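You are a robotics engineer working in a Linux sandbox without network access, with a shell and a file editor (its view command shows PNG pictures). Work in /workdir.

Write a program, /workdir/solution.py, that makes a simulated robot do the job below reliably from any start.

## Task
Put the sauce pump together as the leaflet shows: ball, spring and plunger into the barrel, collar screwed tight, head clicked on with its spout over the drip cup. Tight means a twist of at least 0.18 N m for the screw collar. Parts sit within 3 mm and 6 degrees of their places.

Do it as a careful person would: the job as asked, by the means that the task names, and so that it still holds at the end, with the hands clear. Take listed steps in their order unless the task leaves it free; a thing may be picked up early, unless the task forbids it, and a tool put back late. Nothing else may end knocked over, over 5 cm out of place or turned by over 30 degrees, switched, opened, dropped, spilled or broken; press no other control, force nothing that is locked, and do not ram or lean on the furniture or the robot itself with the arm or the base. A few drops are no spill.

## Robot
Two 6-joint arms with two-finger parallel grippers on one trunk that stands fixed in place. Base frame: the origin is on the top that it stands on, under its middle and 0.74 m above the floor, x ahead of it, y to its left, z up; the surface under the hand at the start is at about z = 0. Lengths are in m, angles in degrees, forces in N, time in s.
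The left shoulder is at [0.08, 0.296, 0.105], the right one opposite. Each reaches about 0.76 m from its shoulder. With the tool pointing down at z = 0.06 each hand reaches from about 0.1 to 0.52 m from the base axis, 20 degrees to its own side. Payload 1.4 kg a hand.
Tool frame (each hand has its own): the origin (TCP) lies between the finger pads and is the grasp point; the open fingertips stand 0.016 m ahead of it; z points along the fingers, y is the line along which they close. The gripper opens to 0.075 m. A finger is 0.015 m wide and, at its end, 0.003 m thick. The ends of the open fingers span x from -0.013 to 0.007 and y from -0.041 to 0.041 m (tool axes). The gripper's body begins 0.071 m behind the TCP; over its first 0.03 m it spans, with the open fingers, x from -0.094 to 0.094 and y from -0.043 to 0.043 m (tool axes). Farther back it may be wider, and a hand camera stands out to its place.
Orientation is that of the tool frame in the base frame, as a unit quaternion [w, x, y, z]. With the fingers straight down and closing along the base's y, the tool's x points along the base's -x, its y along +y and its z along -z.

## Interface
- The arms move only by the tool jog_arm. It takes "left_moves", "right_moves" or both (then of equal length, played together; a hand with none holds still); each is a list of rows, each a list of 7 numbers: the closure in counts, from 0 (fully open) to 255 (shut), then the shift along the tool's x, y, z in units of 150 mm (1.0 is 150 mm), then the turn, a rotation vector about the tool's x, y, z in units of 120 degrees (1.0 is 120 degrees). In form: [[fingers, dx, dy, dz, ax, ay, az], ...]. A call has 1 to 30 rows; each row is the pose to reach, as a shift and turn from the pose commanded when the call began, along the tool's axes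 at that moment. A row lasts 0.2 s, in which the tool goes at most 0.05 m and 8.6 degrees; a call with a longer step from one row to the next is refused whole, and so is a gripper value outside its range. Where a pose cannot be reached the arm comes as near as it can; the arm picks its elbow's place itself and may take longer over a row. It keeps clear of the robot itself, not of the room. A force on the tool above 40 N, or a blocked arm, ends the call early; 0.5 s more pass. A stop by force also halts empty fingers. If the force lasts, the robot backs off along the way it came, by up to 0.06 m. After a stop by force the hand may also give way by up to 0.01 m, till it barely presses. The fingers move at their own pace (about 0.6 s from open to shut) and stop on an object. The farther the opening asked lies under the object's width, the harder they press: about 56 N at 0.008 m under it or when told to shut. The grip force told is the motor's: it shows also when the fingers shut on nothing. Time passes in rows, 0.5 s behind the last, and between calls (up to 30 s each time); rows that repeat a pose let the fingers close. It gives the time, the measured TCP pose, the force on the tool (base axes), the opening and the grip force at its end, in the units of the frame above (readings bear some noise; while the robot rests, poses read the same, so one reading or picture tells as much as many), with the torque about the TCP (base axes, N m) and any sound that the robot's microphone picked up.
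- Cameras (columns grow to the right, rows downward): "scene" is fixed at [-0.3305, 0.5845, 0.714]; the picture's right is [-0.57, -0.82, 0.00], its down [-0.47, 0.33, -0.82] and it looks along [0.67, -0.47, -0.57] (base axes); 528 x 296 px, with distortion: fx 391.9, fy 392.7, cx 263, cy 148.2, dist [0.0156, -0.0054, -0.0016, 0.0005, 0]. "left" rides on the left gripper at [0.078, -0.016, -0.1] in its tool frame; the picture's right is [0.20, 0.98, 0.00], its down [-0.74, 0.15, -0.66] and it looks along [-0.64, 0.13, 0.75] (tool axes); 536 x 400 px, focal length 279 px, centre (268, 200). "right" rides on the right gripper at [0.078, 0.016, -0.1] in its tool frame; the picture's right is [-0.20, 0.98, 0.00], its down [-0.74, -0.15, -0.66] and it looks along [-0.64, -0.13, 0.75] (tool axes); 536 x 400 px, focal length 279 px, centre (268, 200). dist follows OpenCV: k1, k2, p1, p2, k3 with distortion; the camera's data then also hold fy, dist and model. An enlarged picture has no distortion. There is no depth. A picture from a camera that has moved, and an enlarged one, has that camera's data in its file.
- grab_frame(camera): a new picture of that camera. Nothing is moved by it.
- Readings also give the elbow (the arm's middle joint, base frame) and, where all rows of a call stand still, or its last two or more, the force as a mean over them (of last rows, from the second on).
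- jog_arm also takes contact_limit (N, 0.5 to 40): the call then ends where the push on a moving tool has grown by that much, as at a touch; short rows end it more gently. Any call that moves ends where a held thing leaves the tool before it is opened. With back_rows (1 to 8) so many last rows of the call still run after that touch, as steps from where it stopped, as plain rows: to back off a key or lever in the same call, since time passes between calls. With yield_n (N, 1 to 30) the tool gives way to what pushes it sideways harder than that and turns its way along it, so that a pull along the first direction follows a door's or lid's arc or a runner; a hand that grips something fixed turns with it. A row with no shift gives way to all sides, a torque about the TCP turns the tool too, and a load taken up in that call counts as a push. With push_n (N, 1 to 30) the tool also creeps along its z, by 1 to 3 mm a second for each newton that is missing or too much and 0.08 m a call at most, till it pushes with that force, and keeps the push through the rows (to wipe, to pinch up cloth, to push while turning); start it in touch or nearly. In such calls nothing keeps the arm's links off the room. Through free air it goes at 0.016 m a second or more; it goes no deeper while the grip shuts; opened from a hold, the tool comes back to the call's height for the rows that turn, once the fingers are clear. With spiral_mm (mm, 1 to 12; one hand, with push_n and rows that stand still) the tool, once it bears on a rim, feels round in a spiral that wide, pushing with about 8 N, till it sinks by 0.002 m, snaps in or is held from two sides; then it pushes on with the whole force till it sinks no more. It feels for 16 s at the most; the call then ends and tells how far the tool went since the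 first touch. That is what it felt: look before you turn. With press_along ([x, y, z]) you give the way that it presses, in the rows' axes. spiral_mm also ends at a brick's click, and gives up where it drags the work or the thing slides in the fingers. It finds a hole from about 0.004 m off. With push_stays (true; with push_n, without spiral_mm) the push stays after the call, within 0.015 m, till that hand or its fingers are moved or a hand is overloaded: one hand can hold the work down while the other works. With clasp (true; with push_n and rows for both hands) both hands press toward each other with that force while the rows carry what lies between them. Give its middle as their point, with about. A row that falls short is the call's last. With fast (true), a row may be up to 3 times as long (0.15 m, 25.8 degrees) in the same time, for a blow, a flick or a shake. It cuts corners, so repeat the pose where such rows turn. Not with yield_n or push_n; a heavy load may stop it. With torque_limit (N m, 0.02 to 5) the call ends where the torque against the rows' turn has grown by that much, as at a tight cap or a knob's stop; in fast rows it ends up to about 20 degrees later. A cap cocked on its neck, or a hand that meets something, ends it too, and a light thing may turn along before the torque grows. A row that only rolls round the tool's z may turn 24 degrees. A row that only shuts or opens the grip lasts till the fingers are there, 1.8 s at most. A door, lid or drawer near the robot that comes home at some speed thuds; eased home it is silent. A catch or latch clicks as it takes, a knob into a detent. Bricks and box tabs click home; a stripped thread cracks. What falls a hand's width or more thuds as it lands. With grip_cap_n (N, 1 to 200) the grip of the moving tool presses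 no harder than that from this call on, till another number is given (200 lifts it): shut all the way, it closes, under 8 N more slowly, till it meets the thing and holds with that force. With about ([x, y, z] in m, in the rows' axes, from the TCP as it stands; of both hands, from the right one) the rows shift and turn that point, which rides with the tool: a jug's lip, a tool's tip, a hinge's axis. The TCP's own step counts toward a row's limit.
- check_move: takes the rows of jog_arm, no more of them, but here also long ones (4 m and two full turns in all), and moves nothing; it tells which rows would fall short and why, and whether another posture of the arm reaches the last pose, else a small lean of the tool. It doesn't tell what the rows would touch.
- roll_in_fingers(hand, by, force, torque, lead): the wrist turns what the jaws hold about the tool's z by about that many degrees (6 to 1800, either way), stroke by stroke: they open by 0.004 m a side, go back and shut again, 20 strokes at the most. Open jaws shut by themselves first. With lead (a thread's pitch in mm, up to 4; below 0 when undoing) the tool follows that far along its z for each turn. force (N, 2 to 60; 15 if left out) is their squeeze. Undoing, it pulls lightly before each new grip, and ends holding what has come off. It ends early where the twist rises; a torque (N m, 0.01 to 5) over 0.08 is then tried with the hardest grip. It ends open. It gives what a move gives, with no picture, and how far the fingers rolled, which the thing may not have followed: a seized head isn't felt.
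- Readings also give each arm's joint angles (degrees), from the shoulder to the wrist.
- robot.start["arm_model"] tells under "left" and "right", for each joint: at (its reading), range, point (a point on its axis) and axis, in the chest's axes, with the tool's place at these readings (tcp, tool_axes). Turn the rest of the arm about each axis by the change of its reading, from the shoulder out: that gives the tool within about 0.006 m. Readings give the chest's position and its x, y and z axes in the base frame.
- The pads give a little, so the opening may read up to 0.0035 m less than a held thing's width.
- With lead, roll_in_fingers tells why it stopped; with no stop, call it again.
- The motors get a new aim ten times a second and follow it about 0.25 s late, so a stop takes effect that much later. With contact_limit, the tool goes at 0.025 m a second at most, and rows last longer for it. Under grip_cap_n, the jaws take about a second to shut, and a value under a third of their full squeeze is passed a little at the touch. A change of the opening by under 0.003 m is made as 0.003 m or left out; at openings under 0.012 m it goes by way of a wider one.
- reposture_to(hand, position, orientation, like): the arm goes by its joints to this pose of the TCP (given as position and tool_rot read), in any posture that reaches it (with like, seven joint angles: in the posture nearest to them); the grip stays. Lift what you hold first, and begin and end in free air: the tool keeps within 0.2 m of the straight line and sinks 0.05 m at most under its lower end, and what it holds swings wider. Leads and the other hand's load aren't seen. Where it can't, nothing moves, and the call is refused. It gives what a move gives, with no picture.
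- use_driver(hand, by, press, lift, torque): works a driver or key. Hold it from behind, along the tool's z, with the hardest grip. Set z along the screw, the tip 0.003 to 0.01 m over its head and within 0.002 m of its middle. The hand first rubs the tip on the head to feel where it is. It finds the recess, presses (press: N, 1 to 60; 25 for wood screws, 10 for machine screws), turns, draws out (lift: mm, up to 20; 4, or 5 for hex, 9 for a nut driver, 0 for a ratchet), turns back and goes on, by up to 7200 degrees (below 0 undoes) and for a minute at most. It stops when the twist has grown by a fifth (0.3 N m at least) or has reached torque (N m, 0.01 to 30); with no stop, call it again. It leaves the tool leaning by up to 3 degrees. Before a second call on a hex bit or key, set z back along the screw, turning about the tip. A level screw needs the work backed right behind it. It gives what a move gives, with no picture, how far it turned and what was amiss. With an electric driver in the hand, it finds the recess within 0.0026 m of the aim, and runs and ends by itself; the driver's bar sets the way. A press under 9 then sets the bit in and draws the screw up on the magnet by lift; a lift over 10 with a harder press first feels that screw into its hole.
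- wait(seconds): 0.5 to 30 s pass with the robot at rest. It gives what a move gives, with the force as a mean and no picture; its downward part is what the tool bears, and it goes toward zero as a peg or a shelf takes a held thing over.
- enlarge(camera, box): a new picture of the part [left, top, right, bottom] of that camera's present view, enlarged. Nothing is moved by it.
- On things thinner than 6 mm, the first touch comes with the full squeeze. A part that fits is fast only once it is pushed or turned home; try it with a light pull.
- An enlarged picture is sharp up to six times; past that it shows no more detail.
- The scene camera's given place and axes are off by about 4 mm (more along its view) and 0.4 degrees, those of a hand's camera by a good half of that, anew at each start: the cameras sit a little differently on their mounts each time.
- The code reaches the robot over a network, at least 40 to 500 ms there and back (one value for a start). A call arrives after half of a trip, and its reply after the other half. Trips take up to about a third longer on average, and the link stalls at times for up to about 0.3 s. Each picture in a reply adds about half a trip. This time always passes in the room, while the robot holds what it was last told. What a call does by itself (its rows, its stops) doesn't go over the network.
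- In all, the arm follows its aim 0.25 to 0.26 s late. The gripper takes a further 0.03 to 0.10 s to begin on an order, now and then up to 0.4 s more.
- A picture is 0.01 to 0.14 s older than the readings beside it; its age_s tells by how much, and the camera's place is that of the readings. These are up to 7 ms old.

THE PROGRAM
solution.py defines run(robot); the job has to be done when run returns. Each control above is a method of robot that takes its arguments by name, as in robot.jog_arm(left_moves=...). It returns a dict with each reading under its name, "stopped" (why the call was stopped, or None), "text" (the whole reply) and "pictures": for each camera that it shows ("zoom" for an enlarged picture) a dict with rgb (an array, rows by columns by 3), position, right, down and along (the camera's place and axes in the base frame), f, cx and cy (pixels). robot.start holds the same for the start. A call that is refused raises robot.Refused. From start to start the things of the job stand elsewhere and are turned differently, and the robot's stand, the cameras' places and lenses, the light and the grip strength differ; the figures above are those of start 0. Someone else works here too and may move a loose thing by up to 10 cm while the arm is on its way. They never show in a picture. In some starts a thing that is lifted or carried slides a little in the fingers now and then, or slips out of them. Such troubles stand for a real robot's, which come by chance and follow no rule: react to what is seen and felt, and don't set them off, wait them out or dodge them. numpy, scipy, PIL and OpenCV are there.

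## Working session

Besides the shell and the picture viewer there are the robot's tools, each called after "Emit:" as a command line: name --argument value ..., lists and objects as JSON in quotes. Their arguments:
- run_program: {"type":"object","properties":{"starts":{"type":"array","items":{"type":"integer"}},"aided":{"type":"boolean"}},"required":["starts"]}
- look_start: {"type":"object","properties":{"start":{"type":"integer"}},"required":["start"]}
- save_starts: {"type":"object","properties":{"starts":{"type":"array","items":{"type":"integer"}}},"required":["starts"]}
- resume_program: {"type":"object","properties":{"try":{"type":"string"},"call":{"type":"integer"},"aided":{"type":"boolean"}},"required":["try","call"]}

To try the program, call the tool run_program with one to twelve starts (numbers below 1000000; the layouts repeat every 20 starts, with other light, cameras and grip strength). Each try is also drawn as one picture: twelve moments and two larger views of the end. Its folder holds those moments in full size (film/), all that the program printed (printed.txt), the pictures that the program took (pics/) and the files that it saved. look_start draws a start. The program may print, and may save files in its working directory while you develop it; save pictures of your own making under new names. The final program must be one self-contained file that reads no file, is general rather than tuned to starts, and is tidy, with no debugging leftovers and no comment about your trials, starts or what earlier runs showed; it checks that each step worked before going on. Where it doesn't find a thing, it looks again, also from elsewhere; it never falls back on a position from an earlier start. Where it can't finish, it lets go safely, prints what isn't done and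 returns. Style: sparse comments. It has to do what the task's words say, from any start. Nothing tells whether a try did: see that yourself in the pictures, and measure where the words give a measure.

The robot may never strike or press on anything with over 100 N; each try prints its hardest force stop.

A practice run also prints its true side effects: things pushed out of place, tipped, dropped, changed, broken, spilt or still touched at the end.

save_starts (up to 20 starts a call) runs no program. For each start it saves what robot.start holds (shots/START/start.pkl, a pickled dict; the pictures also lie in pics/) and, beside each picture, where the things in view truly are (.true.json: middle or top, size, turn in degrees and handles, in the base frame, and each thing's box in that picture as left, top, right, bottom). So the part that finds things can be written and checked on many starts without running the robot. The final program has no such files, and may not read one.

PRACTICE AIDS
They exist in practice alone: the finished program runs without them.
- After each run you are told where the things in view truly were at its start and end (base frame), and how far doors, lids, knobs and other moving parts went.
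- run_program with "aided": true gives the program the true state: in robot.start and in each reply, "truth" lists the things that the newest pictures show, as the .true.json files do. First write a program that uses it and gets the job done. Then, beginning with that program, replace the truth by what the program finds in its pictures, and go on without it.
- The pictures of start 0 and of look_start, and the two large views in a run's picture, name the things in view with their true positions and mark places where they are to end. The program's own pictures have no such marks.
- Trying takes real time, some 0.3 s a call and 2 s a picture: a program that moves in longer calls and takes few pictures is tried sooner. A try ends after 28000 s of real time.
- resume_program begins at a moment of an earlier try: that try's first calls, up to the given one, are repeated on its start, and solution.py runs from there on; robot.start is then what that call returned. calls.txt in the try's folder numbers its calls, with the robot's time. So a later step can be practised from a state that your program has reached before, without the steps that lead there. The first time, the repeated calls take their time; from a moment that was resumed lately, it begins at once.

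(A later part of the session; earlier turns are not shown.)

Emit:
run_program --starts '[0,1,2,3,4,5,6,7,8,9]' --aided true

```text
start 0: the program ran to its end; ended at 36 s after 30 calls; force stops 0; side effects: none; picture: runs/006_start0/film.png
truly, at the start (base frame, m): sauce pump jar middle [0.219, 0.043, 0.054], turned -82.0 degrees; square pump lid middle [0.259, 0.253, 0.026], turned -89.0 degrees; pump barrel middle [0.416, 0.245, 0.069], turned -85.0 degrees; valve ball middle [0.395, -0.14, 0.027], turned -90.0 degrees; pump spring middle [0.428, -0.012, 0.011], turned -10.0 degrees; pump plunger middle [0.366, 0.298, 0.078], turned -89.0 degrees; portion ring middle [0.413, -0.224, 0.015], turned -140.0 degrees; drip cup middle [0.243, -0.1, 0.024], turned -90.0 degrees; screw collar middle [0.32, -0.098, 0.027], turned -90.0 degrees; spout head middle [0.259, -0.214, 0.016], turned 140.0 degrees; left pump board middle [0.307, 0.254, 0.02], turned -89.0 degrees; sauce pump leaflet middle [0.567, 0.309, 0.133], turned -88.0 degrees; right pump board middle [0.315, -0.14, 0.016], turned -90.0 degrees; napkin middle [0.399, -0.529, 0.021], its own corners [[0.52, -0.515, 0.001], [0.462, -0.596, 0.001], [0.266, -0.547, 0.001], [0.421, -0.435, 0.015]], 26% lying open
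truly, at the end (base frame, m): sauce pump jar middle [0.219, 0.043, 0.054], turned -82.0 degrees; square pump lid middle [0.259, 0.253, 0.026], turned -89.0 degrees; pump barrel middle [0.416, 0.245, 0.069], turned -85.0 degrees; valve ball middle [0.395, -0.14, 0.027], turned -90.0 degrees; pump spring middle [0.428, -0.012, 0.011], turned -10.0 degrees; pump plunger middle [0.366, 0.298, 0.078], turned -89.0 degrees; portion ring middle [0.413, -0.224, 0.015], turned -140.0 degrees; drip cup middle [0.243, -0.1, 0.024], turned -90.0 degrees; screw collar middle [0.32, -0.098, 0.027], turned -90.0 degrees; spout head middle [0.259, -0.214, 0.016], turned 140.0 degrees; left pump board middle [0.307, 0.254, 0.02], turned -89.0 degrees; right pump board middle [0.315, -0.14, 0.016], turned -90.0 degrees; sauce pump leaflet middle [0.567, 0.309, 0.133], turned -88.0 degrees; napkin middle [0.399, -0.529, 0.021], its own corners [[0.52, -0.515, 0.001], [0.462, -0.596, 0.001], [0.266, -0.547, 0.001], [0.421, -0.435, 0.015]], 26% lying open
None [ 2.8 -2.  -1.   0.3 -0.7  0.3] 6.1
None [-3.9  3.5  2.5 -0.5 -0.3 -0. ] 5.7
None [-0.2  1.8  0.2 -0.2  0.3 -0.1] 5.7
None [ 1.5 -6.2  0.1 -0.4 -0.1 -0.3] 3.6
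None [-0.2  0.6  1.5  0.5 -0.5  0.7] 3.6
None [-2.9  3.1  1.1  0.7  0.2 -0.1] 3.6
None [-1.5  1.2 -6.1 -0.2  1.6  0.6] 11.7
None [ 6.6  1.8  2.9 -0.1 -1.8 -0.4] 6.1
None [-5.8 -1.7  1.5  0.2 -0.2 -0.1] 5.7
None [-1.9 -2.1 -1.7 -0.3  0.4  0.3] 5.7
None [ 5.1  4.5  3.5  0.1 -0.  -0. ] 3.6
None [-1.8 -3.4 -0.5 -0.6 -0.   0.5] 3.6
None [-1.3 -0.9 -1.  -0.5  0.2 -0.3] 3.6
None [-3.6 -1.8 -4.2  0.4  1.4 -0.6] 11.7

start 1: the program ran to its end; ended at 33 s after 30 calls; force stops 0; side effects: none; picture: runs/006_start1/film.png
truly, at the start (base frame, m): sauce pump jar middle [0.28, -0.059, 0.054], turned -97.0 degrees; square pump lid middle [0.195, 0.163, 0.026], turned -9.0 degrees; pump barrel middle [0.41, 0.295, 0.017], turned -171.0 degrees; valve ball middle [0.395, -0.25, 0.027], turned -95.0 degrees; pump spring middle [0.462, -0.239, 0.011], turned 80.0 degrees; pump plunger middle [0.36, 0.182, 0.078], turned -89.0 degrees; portion ring middle [0.422, -0.337, 0.012], turned 6.0 degrees; drip cup middle [0.197, -0.185, 0.022], turned -175.0 degrees; screw collar middle [0.312, -0.22, 0.027], turned 90.0 degrees; spout head middle [0.287, -0.286, 0.022], turned -95.0 degrees; right pump board middle [0.315, -0.243, 0.016], turned -95.0 degrees; left pump board middle [0.3, 0.139, 0.02], turned -89.0 degrees; sauce pump leaflet middle [0.585, 0.181, 0.133], turned -93.0 degrees; napkin middle [0.399, -0.629, 0.021], its own corners [[0.52, -0.615, 0.001], [0.462, -0.696, 0.001], [0.266, -0.647, 0.001], [0.421, -0.535, 0.015]], 26% lying open
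truly, at the end (base frame, m): sauce pump jar middle [0.28, -0.059, 0.054], turned -97.0 degrees; square pump lid middle [0.195, 0.163, 0.026], turned -9.0 degrees; pump barrel middle [0.41, 0.295, 0.017], turned -171.0 degrees; valve ball middle [0.395, -0.25, 0.027], turned -95.0 degrees; pump spring middle [0.462, -0.239, 0.011], turned 80.0 degrees; pump plunger middle [0.36, 0.182, 0.078], turned -89.0 degrees; portion ring middle [0.422, -0.337, 0.012], turned 6.0 degrees; drip cup middle [0.197, -0.185, 0.022], turned -175.0 degrees; screw collar middle [0.312, -0.22, 0.027], turned 90.0 degrees; spout head middle [0.287, -0.286, 0.022], turned -95.0 degrees; right pump board middle [0.315, -0.243, 0.016], turned -95.0 degrees; left pump board middle [0.3, 0.139, 0.02], turned -89.0 degrees; sauce pump leaflet middle [0.585, 0.181, 0.133], turned -93.0 degrees; napkin middle [0.399, -0.629, 0.021], its own corners [[0.52, -0.615, 0.001], [0.462, -0.696, 0.001], [0.266, -0.647, 0.001], [0.421, -0.535, 0.015]], 26% lying open
None [ 3.5 -1.9  2.6  0.1 -0.9  0. ] 6.1
None [-4.8  2.6  1.3 -0.3  0.1 -0.3] 5.7
None [-0.4  2.1 -0.5  0.4  0.2  0. ] 5.7
None [ 1.6 -7.3  0.  -0.2 -0.3 -0.1] 3.6
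None [ 0.1  2.1  0.   0.2 -0.2  0.5] 3.6
None [-2.8  1.4 -1.2  0.3  0.5 -0.2] 3.6
None [-1.5  3.5 -3.5  0.2  1.1  0.8] 11.7
None [ 3.7  2.9  5.5 -0.1 -1.8 -0.1] 6.1
None [-4.6 -4.5  0.5  0.2 -0.3 -0.3] 5.7
None [ 1.3 -0.7  0.6 -0.1  0.5 -0.1] 5.7
None [ 1.3  4.   1.1  0.5 -0.   0.3] 3.6
None [-1.6 -0.7  0.  -0.6 -0.   0.6] 3.6
None [-3.  -1.8 -0.1 -0.4  0.5 -0.2] 3.6
None [-1.2 -4.1 -3.8 -0.1  1.1 -1. ] 11.7

start 2: the program ran to its end; ended at 32 s after 30 calls; force stops 0; side effects: none; picture: runs/006_start2/film.png
truly, at the start (base frame, m): sauce pump jar middle [0.285, 0.071, 0.054], turned -90.0 degrees; square pump lid middle [0.222, 0.23, 0.026], turned -40.0 degrees; pump barrel middle [0.423, 0.273, 0.069], turned -81.0 degrees; valve ball middle [0.395, -0.14, 0.027], turned -90.0 degrees; pump spring middle [0.399, -0.177, 0.039], turned 73.0 degrees; pump plunger middle [0.375, 0.282, 0.078], turned -90.0 degrees; portion ring middle [0.217, -0.154, 0.015], turned -81.0 degrees; drip cup middle [0.392, -0.048, 0.022], turned 179.0 degrees; screw collar middle [0.32, -0.098, 0.027], turned -90.0 degrees; spout head middle [0.293, -0.212, 0.016], turned -150.0 degrees; left pump board middle [0.315, 0.24, 0.02], turned -90.0 degrees; right pump board middle [0.315, -0.14, 0.016], turned -90.0 degrees; sauce pump leaflet middle [0.583, 0.328, 0.133], turned -91.0 degrees; napkin middle [0.399, -0.529, 0.021], its own corners [[0.52, -0.515, 0.001], [0.462, -0.596, 0.001], [0.266, -0.547, 0.001], [0.421, -0.435, 0.015]], 26% lying open
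truly, at the end (base frame, m): sauce pump jar middle [0.285, 0.071, 0.054], turned -90.0 degrees; square pump lid middle [0.222, 0.23, 0.026], turned -40.0 degrees; pump barrel middle [0.423, 0.273, 0.069], turned -81.0 degrees; valve ball middle [0.395, -0.14, 0.027], turned -90.0 degrees; pump spring middle [0.399, -0.177, 0.039], turned 73.0 degrees; pump plunger middle [0.375, 0.282, 0.078], turned -90.0 degrees; portion ring middle [0.217, -0.154, 0.015], turned -81.0 degrees; drip cup middle [0.392, -0.048, 0.022], turned 179.0 degrees; screw collar middle [0.32, -0.098, 0.027], turned -90.0 degrees; spout head middle [0.293, -0.212, 0.016], turned -150.0 degrees; left pump board middle [0.315, 0.24, 0.02], turned -90.0 degrees; right pump board middle [0.315, -0.14, 0.016], turned -90.0 degrees; sauce pump leaflet middle [0.583, 0.328, 0.133], turned -91.0 degrees; napkin middle [0.399, -0.529, 0.021], its own corners [[0.52, -0.515, 0.001], [0.462, -0.596, 0.001], [0.266, -0.547, 0.001], [0.421, -0.435, 0.015]], 26% lying open
None [ 5.2 -1.1  2.4  0.2 -1.4  0.4] 6.1
None [-4.8  3.5  0.8 -0.  -0.1 -0. ] 5.7
None [ 0.5 -0.6  1.3 -0.3 -0.1 -0.2] 5.7
None [ 2.2 -4.5  2.2 -0.3  0.  -0.1] 3.6
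None [-0.4  0.6 -0.2  0.1 -0.  -0. ] 3.6
None [-2.3  2.1 -0.5  0.4  0.3  0.2] 3.6
None [-3.8  1.8 -4.2  0.1  1.4  0.7] 11.7
None [ 6.   2.5  4.  -0.1 -1.5 -0. ] 6.1
None [-2.3 -3.4  0.7  0.2 -0.6 -0.7] 5.7
None [-1.6 -0.5  0.4 -0.   0.   0.2] 5.7
None [ 1.8  1.5  2.4  0.3  0.  -0.4] 3.6
None [-2.8 -0.4 -0.3 -0.7  0.4  1.5] 3.6
None [-0.4 -1.3 -1.9 -0.2  0.5  0.2] 3.6
None [-0.9 -4.5 -1.6 -0.3  0.6 -1.5] 11.7

start 3: the program ran to its end; ended at 33 s after 30 calls; force stops 0; side effects: none; picture: runs/006_start3/film.png
truly, at the start (base frame, m): sauce pump jar middle [0.28, -0.057, 0.054], turned -97.0 degrees; square pump lid middle [0.221, 0.124, 0.026], turned 150.0 degrees; pump barrel middle [0.375, 0.098, 0.071], turned -90.0 degrees; valve ball middle [0.395, -0.24, 0.027], turned -90.0 degrees; pump spring middle [0.413, -0.107, 0.011], turned 1.0 degrees; pump plunger middle [0.375, 0.182, 0.078], turned -90.0 degrees; portion ring middle [0.433, -0.326, 0.011], turned 116.0 degrees; screw collar middle [0.32, -0.198, 0.027], turned -90.0 degrees; spout head middle [0.29, -0.285, 0.022], turned -90.0 degrees; right pump board middle [0.315, -0.24, 0.016], turned -90.0 degrees; left pump board middle [0.315, 0.14, 0.02], turned -90.0 degrees; sauce pump leaflet middle [0.596, 0.196, 0.133], turned -91.0 degrees; napkin middle [0.399, -0.629, 0.021], its own corners [[0.52, -0.615, 0.001], [0.462, -0.696, 0.001], [0.266, -0.647, 0.001], [0.421, -0.535, 0.015]], 26% lying open
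truly, at the end (base frame, m): sauce pump jar middle [0.28, -0.057, 0.054], turned -97.0 degrees; square pump lid middle [0.221, 0.124, 0.026], turned 150.0 degrees; pump barrel middle [0.375, 0.098, 0.071], turned -90.0 degrees; valve ball middle [0.395, -0.24, 0.027], turned -90.0 degrees; pump spring middle [0.413, -0.107, 0.011], turned 1.0 degrees; pump plunger middle [0.375, 0.182, 0.078], turned -90.0 degrees; portion ring middle [0.433, -0.326, 0.011], turned 116.0 degrees; drip cup middle [0.191, -0.215, 0.021], turned 76.0 degrees; screw collar middle [0.32, -0.198, 0.027], turned -90.0 degrees; spout head middle [0.29, -0.285, 0.022], turned -90.0 degrees; right pump board middle [0.315, -0.24, 0.016], turned -90.0 degrees; left pump board middle [0.315, 0.14, 0.02], turned -90.0 degrees; sauce pump leaflet middle [0.596, 0.196, 0.133], turned -91.0 degrees; napkin middle [0.399, -0.629, 0.021], its own corners [[0.52, -0.615, 0.001], [0.462, -0.696, 0.001], [0.266, -0.647, 0.001], [0.421, -0.535, 0.015]], 26% lying open
None [ 3.  -1.8  2.4  0.  -1.1 -0.1] 6.1
None [-5.6  2.4  0.3 -0.1  0.3 -0. ] 5.7
None [ 1.5  1.9  0.   0.4 -0.   0.1] 5.7
None [ 2.2 -5.  -0.5 -0.3 -0.2  0. ] 3.6
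None [ 0.7 -1.2 -0.4  0.4 -0.1 -0.3] 3.6
None [-1.6  3.4  0.2  0.5  0.3  0.4] 3.6
None [-4.2  2.5 -3.9  0.1  1.4  0.8] 11.7
None [ 4.1  2.1  4.   0.1 -1.8 -0.2] 6.1
None [-6.6 -2.7  0.9 -0.1  0.   0.3] 5.7
None [ 0.3 -3.1 -0.2 -0.4  0.1  0.1] 5.7
None [ 5.   6.4  0.   0.1 -0.1 -0.1] 3.6
None [-1.5  0.3  0.5  0.  -0.6 -0.1] 3.6
None [-3.3 -3.3  0.  -0.6  0.3 -0.6] 3.6
None [-3.5 -0.3 -3.2 -0.3  1.7 -0.2] 11.7

start 4: the program ran to its end; ended at 37 s after 30 calls; force stops 0; side effects: none; picture: runs/006_start4/film.png
truly, at the start (base frame, m): sauce pump jar middle [0.242, -0.048, 0.054], turned -89.0 degrees; square pump lid middle [0.189, 0.174, 0.025], turned 82.0 degrees; pump barrel middle [0.319, 0.113, 0.069], turned -157.0 degrees; valve ball middle [0.397, -0.245, 0.027], turned -96.0 degrees; pump spring middle [0.464, -0.399, 0.011], turned -93.0 degrees; pump plunger middle [0.375, 0.182, 0.078], turned -90.0 degrees; portion ring middle [0.437, -0.181, 0.015], turned -27.0 degrees; drip cup middle [0.25, -0.19, 0.024], turned -96.0 degrees; screw collar middle [0.37, -0.182, 0.027], turned -40.0 degrees; spout head middle [0.288, -0.279, 0.022], turned -96.0 degrees; right pump board middle [0.318, -0.237, 0.016], turned -96.0 degrees; sauce pump leaflet middle [0.563, 0.241, 0.133], turned -87.0 degrees; left pump board middle [0.315, 0.14, 0.02], turned -90.0 degrees; napkin middle [0.399, -0.629, 0.021], its own corners [[0.52, -0.615, 0.001], [0.462, -0.696, 0.001], [0.266, -0.647, 0.001], [0.421, -0.535, 0.015]], 26% lying open
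truly, at the end (base frame, m): sauce pump jar middle [0.242, -0.048, 0.054], turned -89.0 degrees; square pump lid middle [0.189, 0.174, 0.025], turned 82.0 degrees; pump barrel middle [0.319, 0.113, 0.069], turned -157.0 degrees; valve ball middle [0.397, -0.245, 0.027], turned -96.0 degrees; pump spring middle [0.464, -0.399, 0.011], turned -93.0 degrees; pump plunger middle [0.375, 0.182, 0.078], turned -90.0 degrees; portion ring middle [0.437, -0.181, 0.015], turned -27.0 degrees; drip cup middle [0.25, -0.19, 0.024], turned -96.0 degrees; screw collar middle [0.37, -0.182, 0.027], turned -40.0 degrees; spout head middle [0.288, -0.279, 0.022], turned -96.0 degrees; right pump board middle [0.318, -0.237, 0.016], turned -96.0 degrees; left pump board middle [0.315, 0.14, 0.02], turned -90.0 degrees; sauce pump leaflet middle [0.563, 0.241, 0.133], turned -87.0 degrees; napkin middle [0.399, -0.629, 0.021], its own corners [[0.52, -0.615, 0.001], [0.462, -0.696, 0.001], [0.266, -0.647, 0.001], [0.421, -0.535, 0.015]], 26% lying open
None [ 4.  -3.1  4.6 -0.1 -1.3 -0. ] 6.1
None [-4.9  4.   0.7  0.   0.1  0.2] 5.7
None [-1.5  1.4  0.8  0.   0.   0.1] 5.7
None [ 1.8 -3.5 -2.2  0.   0.1  0.2] 3.6
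None [ 0.6  1.  -0.9  0.5 -0.  -1. ] 3.6
None [-1.5  1.8  0.5  0.3  0.4  0. ] 3.6
None [-3.   4.4 -3.4 -0.1  1.1  1.3] 11.7
None [ 2.3  3.2  3.7  0.3 -1.5  0. ] 6.1
None [-4.8 -4.  -1.  -0.3  0.2 -0.2] 5.7
None [-0.5 -3.  -1.3 -0.2  0.1  0.1] 5.7
None [ 0.5  6.5  2.6  0.  -0.2  0.1] 3.6
None [ 1.  -3.3 -1.1 -0.4 -0.1 -0.3] 3.6
None [-1.  -0.5 -1.5 -0.4  0.5  0.3] 3.6
None [-1.6 -2.6 -1.6 -0.   0.9 -1.1] 11.7

start 5: the program ran to its end; ended at 39 s after 30 calls; force stops 0; side effects: none; picture: runs/006_start5/film.png
truly, at the start (base frame, m): sauce pump jar middle [0.207, 0.05, 0.054], turned -95.0 degrees; square pump lid middle [0.197, 0.212, 0.026], turned -110.0 degrees; pump barrel middle [0.355, 0.387, 0.017], turned 173.0 degrees; valve ball middle [0.395, -0.14, 0.027], turned -90.0 degrees; pump plunger middle [0.378, 0.278, 0.078], turned -93.0 degrees; portion ring middle [0.408, -0.233, 0.012], turned 75.0 degrees; drip cup middle [0.191, -0.086, 0.022], turned -19.0 degrees; screw collar middle [0.331, -0.165, 0.027], turned -8.0 degrees; left pump board middle [0.316, 0.239, 0.02], turned -93.0 degrees; sauce pump leaflet middle [0.586, 0.308, 0.133], turned -85.0 degrees; right pump board middle [0.315, -0.14, 0.016], turned -90.0 degrees; napkin middle [0.399, -0.529, 0.021], its own corners [[0.52, -0.515, 0.001], [0.462, -0.596, 0.001], [0.266, -0.547, 0.001], [0.421, -0.435, 0.015]], 26% lying open
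truly, at the end (base frame, m): sauce pump jar middle [0.207, 0.05, 0.054], turned -95.0 degrees; square pump lid middle [0.197, 0.212, 0.026], turned -110.0 degrees; pump barrel middle [0.355, 0.387, 0.017], turned 173.0 degrees; valve ball middle [0.395, -0.14, 0.027], turned -90.0 degrees; pump spring middle [0.424, -0.078, 0.039], turned -52.0 degrees; pump plunger middle [0.378, 0.278, 0.078], turned -93.0 degrees; portion ring middle [0.408, -0.233, 0.012], turned 75.0 degrees; drip cup middle [0.191, -0.086, 0.022], turned -19.0 degrees; screw collar middle [0.331, -0.165, 0.027], turned -8.0 degrees; spout head middle [0.221, -0.176, 0.016], turned 77.0 degrees; left pump board middle [0.316, 0.239, 0.02], turned -93.0 degrees; right pump board middle [0.315, -0.14, 0.016], turned -90.0 degrees; sauce pump leaflet middle [0.586, 0.308, 0.133], turned -85.0 degrees; napkin middle [0.399, -0.529, 0.021], its own corners [[0.52, -0.515, 0.001], [0.462, -0.596, 0.001], [0.266, -0.547, 0.001], [0.421, -0.435, 0.015]], 26% lying open
None [ 1.5 -2.   5.  -0.1 -1.3  0.1] 6.1
None [-4.3  2.5 -1.3  0.3  0.6 -0.2] 5.7
None [ 1.6  2.3 -0.2  0.1 -0.1  0.1] 5.7
None [ 1.9 -6.6  0.  -0.3 -0.4  0.1] 3.6
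None [-0.7  0.5  0.5  0.3 -0.2  0.1] 3.6
None [-4.1  1.9 -0.8  0.3  0.6  0. ] 3.6
None [-1.8  4.2 -2.5  0.4  1.2  0.6] 11.7
None [ 5.4  3.   4.8  0.1 -1.7 -0.1] 6.1
None [-2.6 -3.8  2.1  0.  -0.5 -0.1] 5.7
None [-1.4 -2.4  0.2 -0.1  0.4  0.2] 5.7
None [ 2.3  6.9  0.2  0.3  0.2 -0.1] 3.6
None [-1.6 -1.8  0.5 -0.2 -0.2 -0.1] 3.6
None [-3.9 -1.1 -0.8 -0.5  1.   0.2] 3.6
None [ 1.2 -2.7 -2.1 -0.3  0.6 -1. ] 11.7

start 6: the program ran to its end; ended at 34 s after 30 calls; force stops 0; side effects: none; picture: runs/006_start6/film.png
truly, at the start (base frame, m): sauce pump jar middle [0.304, 0.016, 0.054], turned -91.0 degrees; square pump lid middle [0.252, 0.227, 0.026], turned -98.0 degrees; pump barrel middle [0.392, 0.337, 0.017], turned -4.0 degrees; valve ball middle [0.399, -0.207, 0.027], turned -90.0 degrees; pump spring middle [0.44, -0.091, 0.03], turned 168.0 degrees; pump plunger middle [0.355, 0.229, 0.078], turned -92.0 degrees; portion ring middle [0.388, -0.267, 0.015], turned -166.0 degrees; drip cup middle [0.247, -0.167, 0.024], turned -90.0 degrees; screw collar middle [0.324, -0.165, 0.027], turned -90.0 degrees; spout head middle [0.294, -0.252, 0.022], turned -90.0 degrees; sauce pump leaflet middle [0.546, 0.295, 0.133], turned -87.0 degrees; right pump board middle [0.319, -0.207, 0.016], turned -90.0 degrees; left pump board middle [0.293, 0.189, 0.02], turned -92.0 degrees; napkin middle [0.399, -0.579, 0.021], its own corners [[0.52, -0.565, 0.001], [0.462, -0.646, 0.001], [0.266, -0.597, 0.001], [0.421, -0.485, 0.015]], 26% lying open
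truly, at the end (base frame, m): sauce pump jar middle [0.304, 0.016, 0.054], turned -91.0 degrees; square pump lid middle [0.252, 0.227, 0.026], turned -98.0 degrees; pump barrel middle [0.392, 0.337, 0.017], turned -4.0 degrees; valve ball middle [0.399, -0.207, 0.027], turned -90.0 degrees; pump spring middle [0.44, -0.091, 0.03], turned 168.0 degrees; pump plunger middle [0.355, 0.229, 0.078], turned -92.0 degrees; portion ring middle [0.388, -0.267, 0.015], turned -166.0 degrees; drip cup middle [0.247, -0.167, 0.024], turned -90.0 degrees; screw collar middle [0.324, -0.165, 0.027], turned -90.0 degrees; spout head middle [0.294, -0.252, 0.022], turned -90.0 degrees; left pump board middle [0.293, 0.189, 0.02], turned -92.0 degrees; right pump board middle [0.319, -0.207, 0.016], turned -90.0 degrees; sauce pump leaflet middle [0.546, 0.295, 0.133], turned -87.0 degrees; napkin middle [0.399, -0.579, 0.021], its own corners [[0.52, -0.565, 0.001], [0.462, -0.646, 0.001], [0.266, -0.597, 0.001], [0.421, -0.485, 0.015]], 26% lying open
None [ 4.9 -2.7  4.4 -0.1 -1.3  0.1] 6.1
None [-5.4  2.8  0.3  0.   0.1 -0.1] 5.7
None [ 0.8  1.8  0.1 -0.2  0.1  0.1] 5.7
None [ 2.  -4.4  0.4 -0.1  0.2  0.1] 3.6
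None [ 0.3 -0.4  0.7  0.3 -0.2 -0. ] 3.6
None [-2.   3.4  1.   0.7  0.2  0.2] 3.6
None [-2.5  2.2 -3.8 -0.   1.1  0.5] 11.7
None [ 5.4  3.1  3.9  0.2 -2.2 -0.1] 6.1
None [-5.1 -2.3  0.  -0.4  0.3  0.3] 5.7
None [ 1.2 -1.  -0.5 -0.4  0.3 -0.3] 5.7
None [ 2.4  4.6  0.5  0.5 -0.1 -0.1] 3.6
None [-0.8  0.   1.1 -0.3 -0.4 -0.1] 3.6
None [-1.5 -1.8 -0.7 -0.4  0.5 -0.2] 3.6
None [-1.8 -3.5 -4.7 -0.   1.2 -0.7] 11.7

start 7: the program ran to its end; ended at 33 s after 30 calls; force stops 0; side effects: none; picture: runs/006_start7/film.png
truly, at the start (base frame, m): sauce pump jar middle [0.214, -0.012, 0.054], turned 87.0 degrees; square pump lid middle [0.188, 0.138, 0.025], turned -12.0 degrees; pump barrel middle [0.331, 0.145, 0.071], turned -92.0 degrees; pump spring middle [0.391, -0.287, 0.03], turned 175.0 degrees; pump plunger middle [0.335, 0.229, 0.078], turned -92.0 degrees; portion ring middle [0.319, -0.285, 0.011], turned 126.0 degrees; drip cup middle [0.177, -0.154, 0.024], turned 116.0 degrees; screw collar middle [0.27, -0.148, 0.027], turned -90.0 degrees; spout head middle [0.24, -0.235, 0.022], turned -90.0 degrees; sauce pump leaflet middle [0.529, 0.255, 0.133], turned -90.0 degrees; left pump board middle [0.273, 0.19, 0.02], turned -92.0 degrees; right pump board middle [0.265, -0.19, 0.016], turned -90.0 degrees; napkin middle [0.349, -0.579, 0.021], its own corners [[0.47, -0.565, 0.001], [0.412, -0.646, 0.001], [0.216, -0.597, 0.001], [0.371, -0.485, 0.015]], 26% lying open
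truly, at the end (base frame, m): sauce pump jar middle [0.214, -0.012, 0.054], turned 87.0 degrees; square pump lid middle [0.188, 0.138, 0.025], turned -12.0 degrees; pump barrel middle [0.331, 0.145, 0.071], turned -92.0 degrees; valve ball middle [0.345, -0.19, 0.027], turned -90.0 degrees; pump spring middle [0.391, -0.287, 0.03], turned 175.0 degrees; pump plunger middle [0.335, 0.229, 0.078], turned -92.0 degrees; portion ring middle [0.319, -0.285, 0.011], turned 126.0 degrees; drip cup middle [0.177, -0.154, 0.024], turned 116.0 degrees; screw collar middle [0.27, -0.148, 0.027], turned -90.0 degrees; spout head middle [0.24, -0.235, 0.022], turned -90.0 degrees; left pump board middle [0.273, 0.19, 0.02], turned -92.0 degrees; right pump board middle [0.265, -0.19, 0.016], turned -90.0 degrees; sauce pump leaflet middle [0.529, 0.255, 0.133], turned -90.0 degrees; napkin middle [0.349, -0.579, 0.021], its own corners [[0.47, -0.565, 0.001], [0.412, -0.646, 0.001], [0.216, -0.597, 0.001], [0.371, -0.485, 0.015]], 26% lying open
None [ 4.6 -1.9  4.2 -0.1 -1.5  0.2] 6.1
None [-5.5  2.8  0.7  0.1  0.2  0.2] 5.7
None [1.  1.9 0.1 0.3 0.1 0.4] 5.7
None [ 2.1 -2.6 -1.3 -0.2 -0.2 -0.3] 3.6
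None [-1.4 -0.3 -1.   0.4  0.1 -0.8] 3.6
None [-2.3  1.3 -0.5  0.2  0.4  0.3] 3.6
None [-0.8  3.6 -1.5  0.1  0.9  0.7] 11.7
None [ 6.1  3.2  4.2 -0.1 -2.2 -0.1] 6.1
None [-4.6 -4.6  0.1  0.1  0.2  0.4] 5.7
None [-1.   0.1 -0.3 -0.1  0.4  0.1] 5.7
None [ 3.4  4.8  0.8  0.4 -0.1 -0.3] 3.6
None [-0.1  1.4  1.6 -0.3 -0.4 -0.1] 3.6
None [-3.2 -2.6  1.3 -0.6  0.4 -0.1] 3.6
None [-2.7 -3.7 -4.9 -0.1  1.6 -0.6] 11.7

start 8: the program ran to its end; ended at 34 s after 30 calls; force stops 0; side effects: none; picture: runs/006_start8/film.png
truly, at the start (base frame, m): sauce pump jar middle [0.319, -0.059, 0.054], turned -93.0 degrees; square pump lid middle [0.196, 0.108, 0.025], turned 146.0 degrees; pump barrel middle [0.401, 0.29, 0.017], turned 10.0 degrees; valve ball middle [0.395, -0.24, 0.027], turned -90.0 degrees; pump spring middle [0.415, -0.187, 0.039], turned 134.0 degrees; pump plunger middle [0.375, 0.182, 0.078], turned -90.0 degrees; portion ring middle [0.426, -0.318, 0.015], turned 1.0 degrees; drip cup middle [0.243, -0.2, 0.024], turned -90.0 degrees; screw collar middle [0.32, -0.198, 0.027], turned -90.0 degrees; spout head middle [0.293, -0.311, 0.016], turned 142.0 degrees; right pump board middle [0.315, -0.24, 0.016], turned -90.0 degrees; left pump board middle [0.315, 0.14, 0.02], turned -90.0 degrees; sauce pump leaflet middle [0.582, 0.183, 0.133], turned -83.0 degrees; napkin middle [0.399, -0.629, 0.021], its own corners [[0.52, -0.615, 0.001], [0.462, -0.696, 0.001], [0.266, -0.647, 0.001], [0.421, -0.535, 0.015]], 26% lying open
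truly, at the end (base frame, m): sauce pump jar middle [0.319, -0.059, 0.054], turned -93.0 degrees; square pump lid middle [0.196, 0.108, 0.025], turned 146.0 degrees; pump barrel middle [0.401, 0.29, 0.017], turned 10.0 degrees; valve ball middle [0.395, -0.24, 0.027], turned -90.0 degrees; pump spring middle [0.415, -0.187, 0.039], turned 134.0 degrees; pump plunger middle [0.375, 0.182, 0.078], turned -90.0 degrees; portion ring middle [0.426, -0.318, 0.015], turned 1.0 degrees; drip cup middle [0.243, -0.2, 0.024], turned -90.0 degrees; screw collar middle [0.32, -0.198, 0.027], turned -90.0 degrees; spout head middle [0.293, -0.311, 0.016], turned 142.0 degrees; right pump board middle [0.315, -0.24, 0.016], turned -90.0 degrees; left pump board middle [0.315, 0.14, 0.02], turned -90.0 degrees; sauce pump leaflet middle [0.582, 0.183, 0.133], turned -83.0 degrees; napkin middle [0.399, -0.629, 0.021], its own corners [[0.52, -0.615, 0.001], [0.462, -0.696, 0.001], [0.266, -0.647, 0.001], [0.421, -0.535, 0.015]], 26% lying open
None [ 4.6 -2.5  5.1 -0.1 -1.3  0.1] 6.1
None [-4.9  4.7 -0.7  0.3  0.3 -0.1] 5.7
None [ 1.   1.7  0.6  0.   0.3 -0.1] 5.7
None [ 1.2 -6.7  1.  -0.2 -0.3 -0. ] 3.6
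None [ 0.1 -0.   0.   0.3 -0.2  0.5] 3.6
None [-2.2  2.5 -0.6  0.5  0.3 -0.1] 3.6
None [-1.8  2.7 -2.8  0.   1.2  0.5] 11.7
None [ 4.7  1.7  4.9 -0.2 -1.8 -0. ] 6.1
None [-5.1 -4.5  0.9 -0.  -0.3 -0.4] 5.7
None [ 2.   0.2  0.4  0.  -0.1 -0.1] 5.7
None [1.  2.5 2.3 0.1 0.2 0.1] 3.6
None [-1.2  1.3 -0.2 -0.4  0.4  0.7] 3.6
None [-2.8 -0.3 -0.5 -0.   0.1 -0.1] 3.6
None [-1.8 -5.  -3.7 -0.3  0.7 -1. ] 11.7

start 9: the program ran to its end; ended at 42 s after 30 calls; force stops 0; side effects: none; picture: runs/006_start9/film.png
truly, at the start (base frame, m): sauce pump jar middle [0.269, 0.049, 0.054], turned -91.0 degrees; square pump lid middle [0.189, 0.212, 0.026], turned -162.0 degrees; pump barrel middle [0.365, 0.21, 0.069], turned -161.0 degrees; pump spring middle [0.346, -0.189, 0.039], turned -13.0 degrees; pump plunger middle [0.324, 0.273, 0.078], turned -92.0 degrees; portion ring middle [0.386, -0.126, 0.012], turned 159.0 degrees; drip cup middle [0.175, -0.09, 0.024], turned 76.0 degrees; screw collar middle [0.27, -0.098, 0.027], turned -90.0 degrees; spout head middle [0.266, -0.21, 0.016], turned 148.0 degrees; sauce pump leaflet middle [0.545, 0.353, 0.133], turned -90.0 degrees; left pump board middle [0.263, 0.233, 0.02], turned -92.0 degrees; right pump board middle [0.265, -0.14, 0.016], turned -90.0 degrees; napkin middle [0.349, -0.529, 0.021], its own corners [[0.47, -0.515, 0.001], [0.412, -0.596, 0.001], [0.216, -0.547, 0.001], [0.371, -0.435, 0.015]], 26% lying open
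truly, at the end (base frame, m): sauce pump jar middle [0.269, 0.049, 0.054], turned -91.0 degrees; square pump lid middle [0.189, 0.212, 0.026], turned -162.0 degrees; pump barrel middle [0.365, 0.21, 0.069], turned -161.0 degrees; valve ball middle [0.345, -0.14, 0.027], turned -90.0 degrees; pump spring middle [0.346, -0.189, 0.039], turned -13.0 degrees; pump plunger middle [0.324, 0.273, 0.078], turned -92.0 degrees; portion ring middle [0.386, -0.126, 0.012], turned 159.0 degrees; drip cup middle [0.175, -0.09, 0.024], turned 76.0 degrees; screw collar middle [0.27, -0.098, 0.027], turned -90.0 degrees; spout head middle [0.266, -0.21, 0.016], turned 148.0 degrees; left pump board middle [0.263, 0.233, 0.02], turned -92.0 degrees; right pump board middle [0.265, -0.14, 0.016], turned -90.0 degrees; sauce pump leaflet middle [0.545, 0.353, 0.133], turned -90.0 degrees; napkin middle [0.349, -0.529, 0.021], its own corners [[0.47, -0.515, 0.001], [0.412, -0.596, 0.001], [0.216, -0.547, 0.001], [0.371, -0.435, 0.015]], 26% lying open
None [ 6.1 -2.3  4.  -0.1 -1.7  0.1] 6.1
None [-5.   2.9  1.  -0.  -0.   0.2] 5.7
None [ 0.9  2.2 -1.4  0.5  0.2  0.3] 5.7
None [ 2.7 -2.5  0.7 -0.3 -0.1  0.1] 3.6
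None [ 0.  -0.3  0.   0.3 -0.1 -1.5] 3.6
None [-0.9  1.4  0.7  0.5  0.1  0.1] 3.6
None [-4.2  3.  -5.7 -0.1  1.5  1.3] 11.7
None [ 2.2  1.9  3.3  0.  -1.3 -0.2] 6.1
None [-5.  -2.6  0.1 -0.   0.2 -0.1] 5.7
None [-2.5 -3.3 -1.5 -0.3  0.1  0. ] 5.7
None [ 5.3  6.   0.4  0.4 -0.3  0.1] 3.6
None [ 0.1 -0.7  0.5 -0.6 -0.3  0.5] 3.6
None [-1.4 -3.6  0.8 -0.4  0.  -0.2] 3.6
None [-4.7 -1.4 -4.1  0.1  1.7 -0.7] 11.7
```

```bash
cd /workdir && ls && cat kin.py && cat base.py
```

```text
base.py
e1.py
e2.py
e3.py
kin.py
mont.py
pics
runs
sheet.py
shots
solution.py
start0
t1.py
t10.py
t11.py
t12.py
t2.py
t3.py
t4.py
t5.py
t6.py
t7.py
t8.py
t9.py
v
vis0.py
import numpy as np
from scipy.spatial.transform import Rotation as Rot
rad=np.radians
def unit(v):
    v=np.asarray(v,float); return v/np.linalg.norm(v)
def rot(v): return Rot.from_rotvec(np.array(v,float)).as_matrix()
def rx(a): c,s=np.cos(a),np.sin(a); return np.array([[1,0,0],[0,c,-s],[0,s,c]])
def ry(a): c,s=np.cos(a),np.sin(a); return np.array([[c,0,s],[0,1,0],[-s,0,c]])
def rz(a): c,s=np.cos(a),np.sin(a); return np.array([[c,-s,0],[s,c,0],[0,0,1]])
def pose(R=None,p=(0,0,0)):
    T=np.eye(4)
    if R is not None: T[:3,:3]=R
    T[:3,3]=p; return T
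inv=np.linalg.inv
LO=rad([-148,-88,-88,-88,-88,-118]); HI=rad([173,118,85,88,88,118])
BASE={'left':np.array([.06,.3,.105]),'right':np.array([.06,-.3,.105])}
TOOL=pose(np.array([[0,0,1],[0,1,0],[-1,0,0.]]),(.1663,0,-.044))
def joints(hand,read):
    a=np.array(read,float); s=1 if hand=='right' else -1
    return rad([s*a[0],a[1],a[3]-90,a[4],-s*(a[5]-90),s*a[6]])
def chain(hand,q):
    T=pose(rz(q[0]),BASE[hand]); out=[T]
    for R,p in ((ry(q[1]),(.02,0,0)),(ry(q[2]),(0,0,.264)),(ry(q[3]),(.245,0,.06)),(rz(q[4]),(.074,0,0)),(rx(q[5]),(0,0,0))):
        T=T@pose(R,p); out.append(T)
    out.append(T@TOOL); return out
def fk(hand,q): return chain(hand,q)[-1]
def ik(hand,T):
    F=T@inv(TOOL); w=F[:3,3]-BASE[hand]
    q1=np.arctan2(w[1],w[0]); M=rz(-q1)@F[:3,:3]
    q5=np.arcsin(np.clip(M[1,0],-1,1)); pitch=np.arctan2(-M[2,0],M[0,0]); q6=np.arctan2(-M[1,2],M[1,1])
    r=np.hypot(w[0],w[1])-.02-.074*np.cos(pitch); z=w[2]+.074*np.sin(pitch)
    a,b=.264,np.hypot(.245,.06); d=np.hypot(r,z)
    if not abs(a-b)<d<a+b: return None
    q2=np.arctan2(r,z)-np.arccos((a*a+d*d-b*b)/(2*a*d))
    q3=np.pi-np.arccos((a*a+b*b-d*d)/(2*a*b))-np.arctan2(.245,.06)
    return np.array([q1,q2,q3,pitch-q2-q3,q5,q6])
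def margin(hand,T):
    q=ik(hand,T)
    return -1 if q is None else min((q-LO).min(),(HI-q).min())
def grip(az,tilt):
    return rz(az)@ry(-tilt)@np.diag([-1.,1,-1])
import pickle, cv2, time
class Log:
    def __init__(s,robot): s.r=robot; s.start=robot.start; s.Refused=robot.Refused; s.items=[('start',{},s.strip(robot.start))]
    def strip(s,r):
        r=dict(r); r['pictures']={c:{k:v for k,v in p.items() if k!='rgb'} for c,p in r.get('pictures',{}).items()}; return r
    def __getattr__(s,n):
        def f(**k):
            r=getattr(s.r,n)(**k); s.items.append((n,k,s.strip(r))); return r
        return f
    def save(s): pickle.dump(s.items,open('log.pkl','wb'))
class Arm:
    def __init__(s,robot,hand): s.robot=robot; s.hand=hand; s.fingers=0; s.read(robot.start)
    def read(s,r):
        q=r[s.hand+'_tool_rot']; s.T=pose(Rot.from_quat([*q[1:],q[0]]).as_matrix(),r[s.hand+'_position']); s.q=joints(s.hand,r[s.hand+'_joint angles']); s.r=r
        s.F=np.array(r[s.hand+'_wrist_force']); s.M=np.array(r[s.hand+'_torque']); s.w=r[s.hand+'_gripper_width']
    def play(s,poses,**k):
        T0=inv(s.T)
        for i in range(0,len(poses),30):
            rows=[]
            for P in poses[i:i+30]:
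                D=T0@P; rows.append([s.fingers,*(D[:3,3]/.15),*(Rot.from_matrix(D[:3,:3]).as_rotvec()/rad(120))])
            r=s.robot.jog_arm(**{s.hand+'_moves':[[float(x) for x in w] for w in rows]},**k); s.read(r); T0=inv(P)
            if r['stopped']: break
        return r
    def line(s,T,step=.03,turn=7,hold=0,**k):
        D=inv(s.T)@T; v=Rot.from_matrix(D[:3,:3]).as_rotvec()
        n=int(max(1,np.ceil(np.linalg.norm(D[:3,3])/step),np.ceil(np.linalg.norm(v)/rad(turn))))
        return s.play([s.T@pose(rot(v*i/n),D[:3,3]*i/n) for i in range(1,n+1)]+[T]*hold,**k)
    def err(s,T):
        return np.round(np.r_[(s.T[:3,3]-T[:3,3])*1000,np.degrees(Rot.from_matrix(s.T[:3,:3]@T[:3,:3].T).as_rotvec())],1)
    def grab(s): return s.robot.grab_frame(camera=s.hand)
    def zoom_at(s,p,size,cam=None):
        c=cam['pictures']; c=c[list(c)[0]]; v=np.array(p)-c['position']; z=v@c['along']
        u=c['cx']+c['f']*(v@c['right'])/z; w=c['cy']+c['f']*(v@c['down'])/z; h=c['f']*size/z/2
        H,W=c['rgb'].shape[:2]
        try: return s.robot.enlarge(camera=list(cam['pictures'])[0],box=[int(max(0,u-h*1.3)),int(max(0,w-h)),int(min(W,u+h*1.3)),int(min(H,w+h))])
        except s.robot.Refused as e: print('refused',e)
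def truth(r):
    t=r['truth']; t=t['things'] if isinstance(t,dict) else t
    return {x['name']:x for x in t}
```

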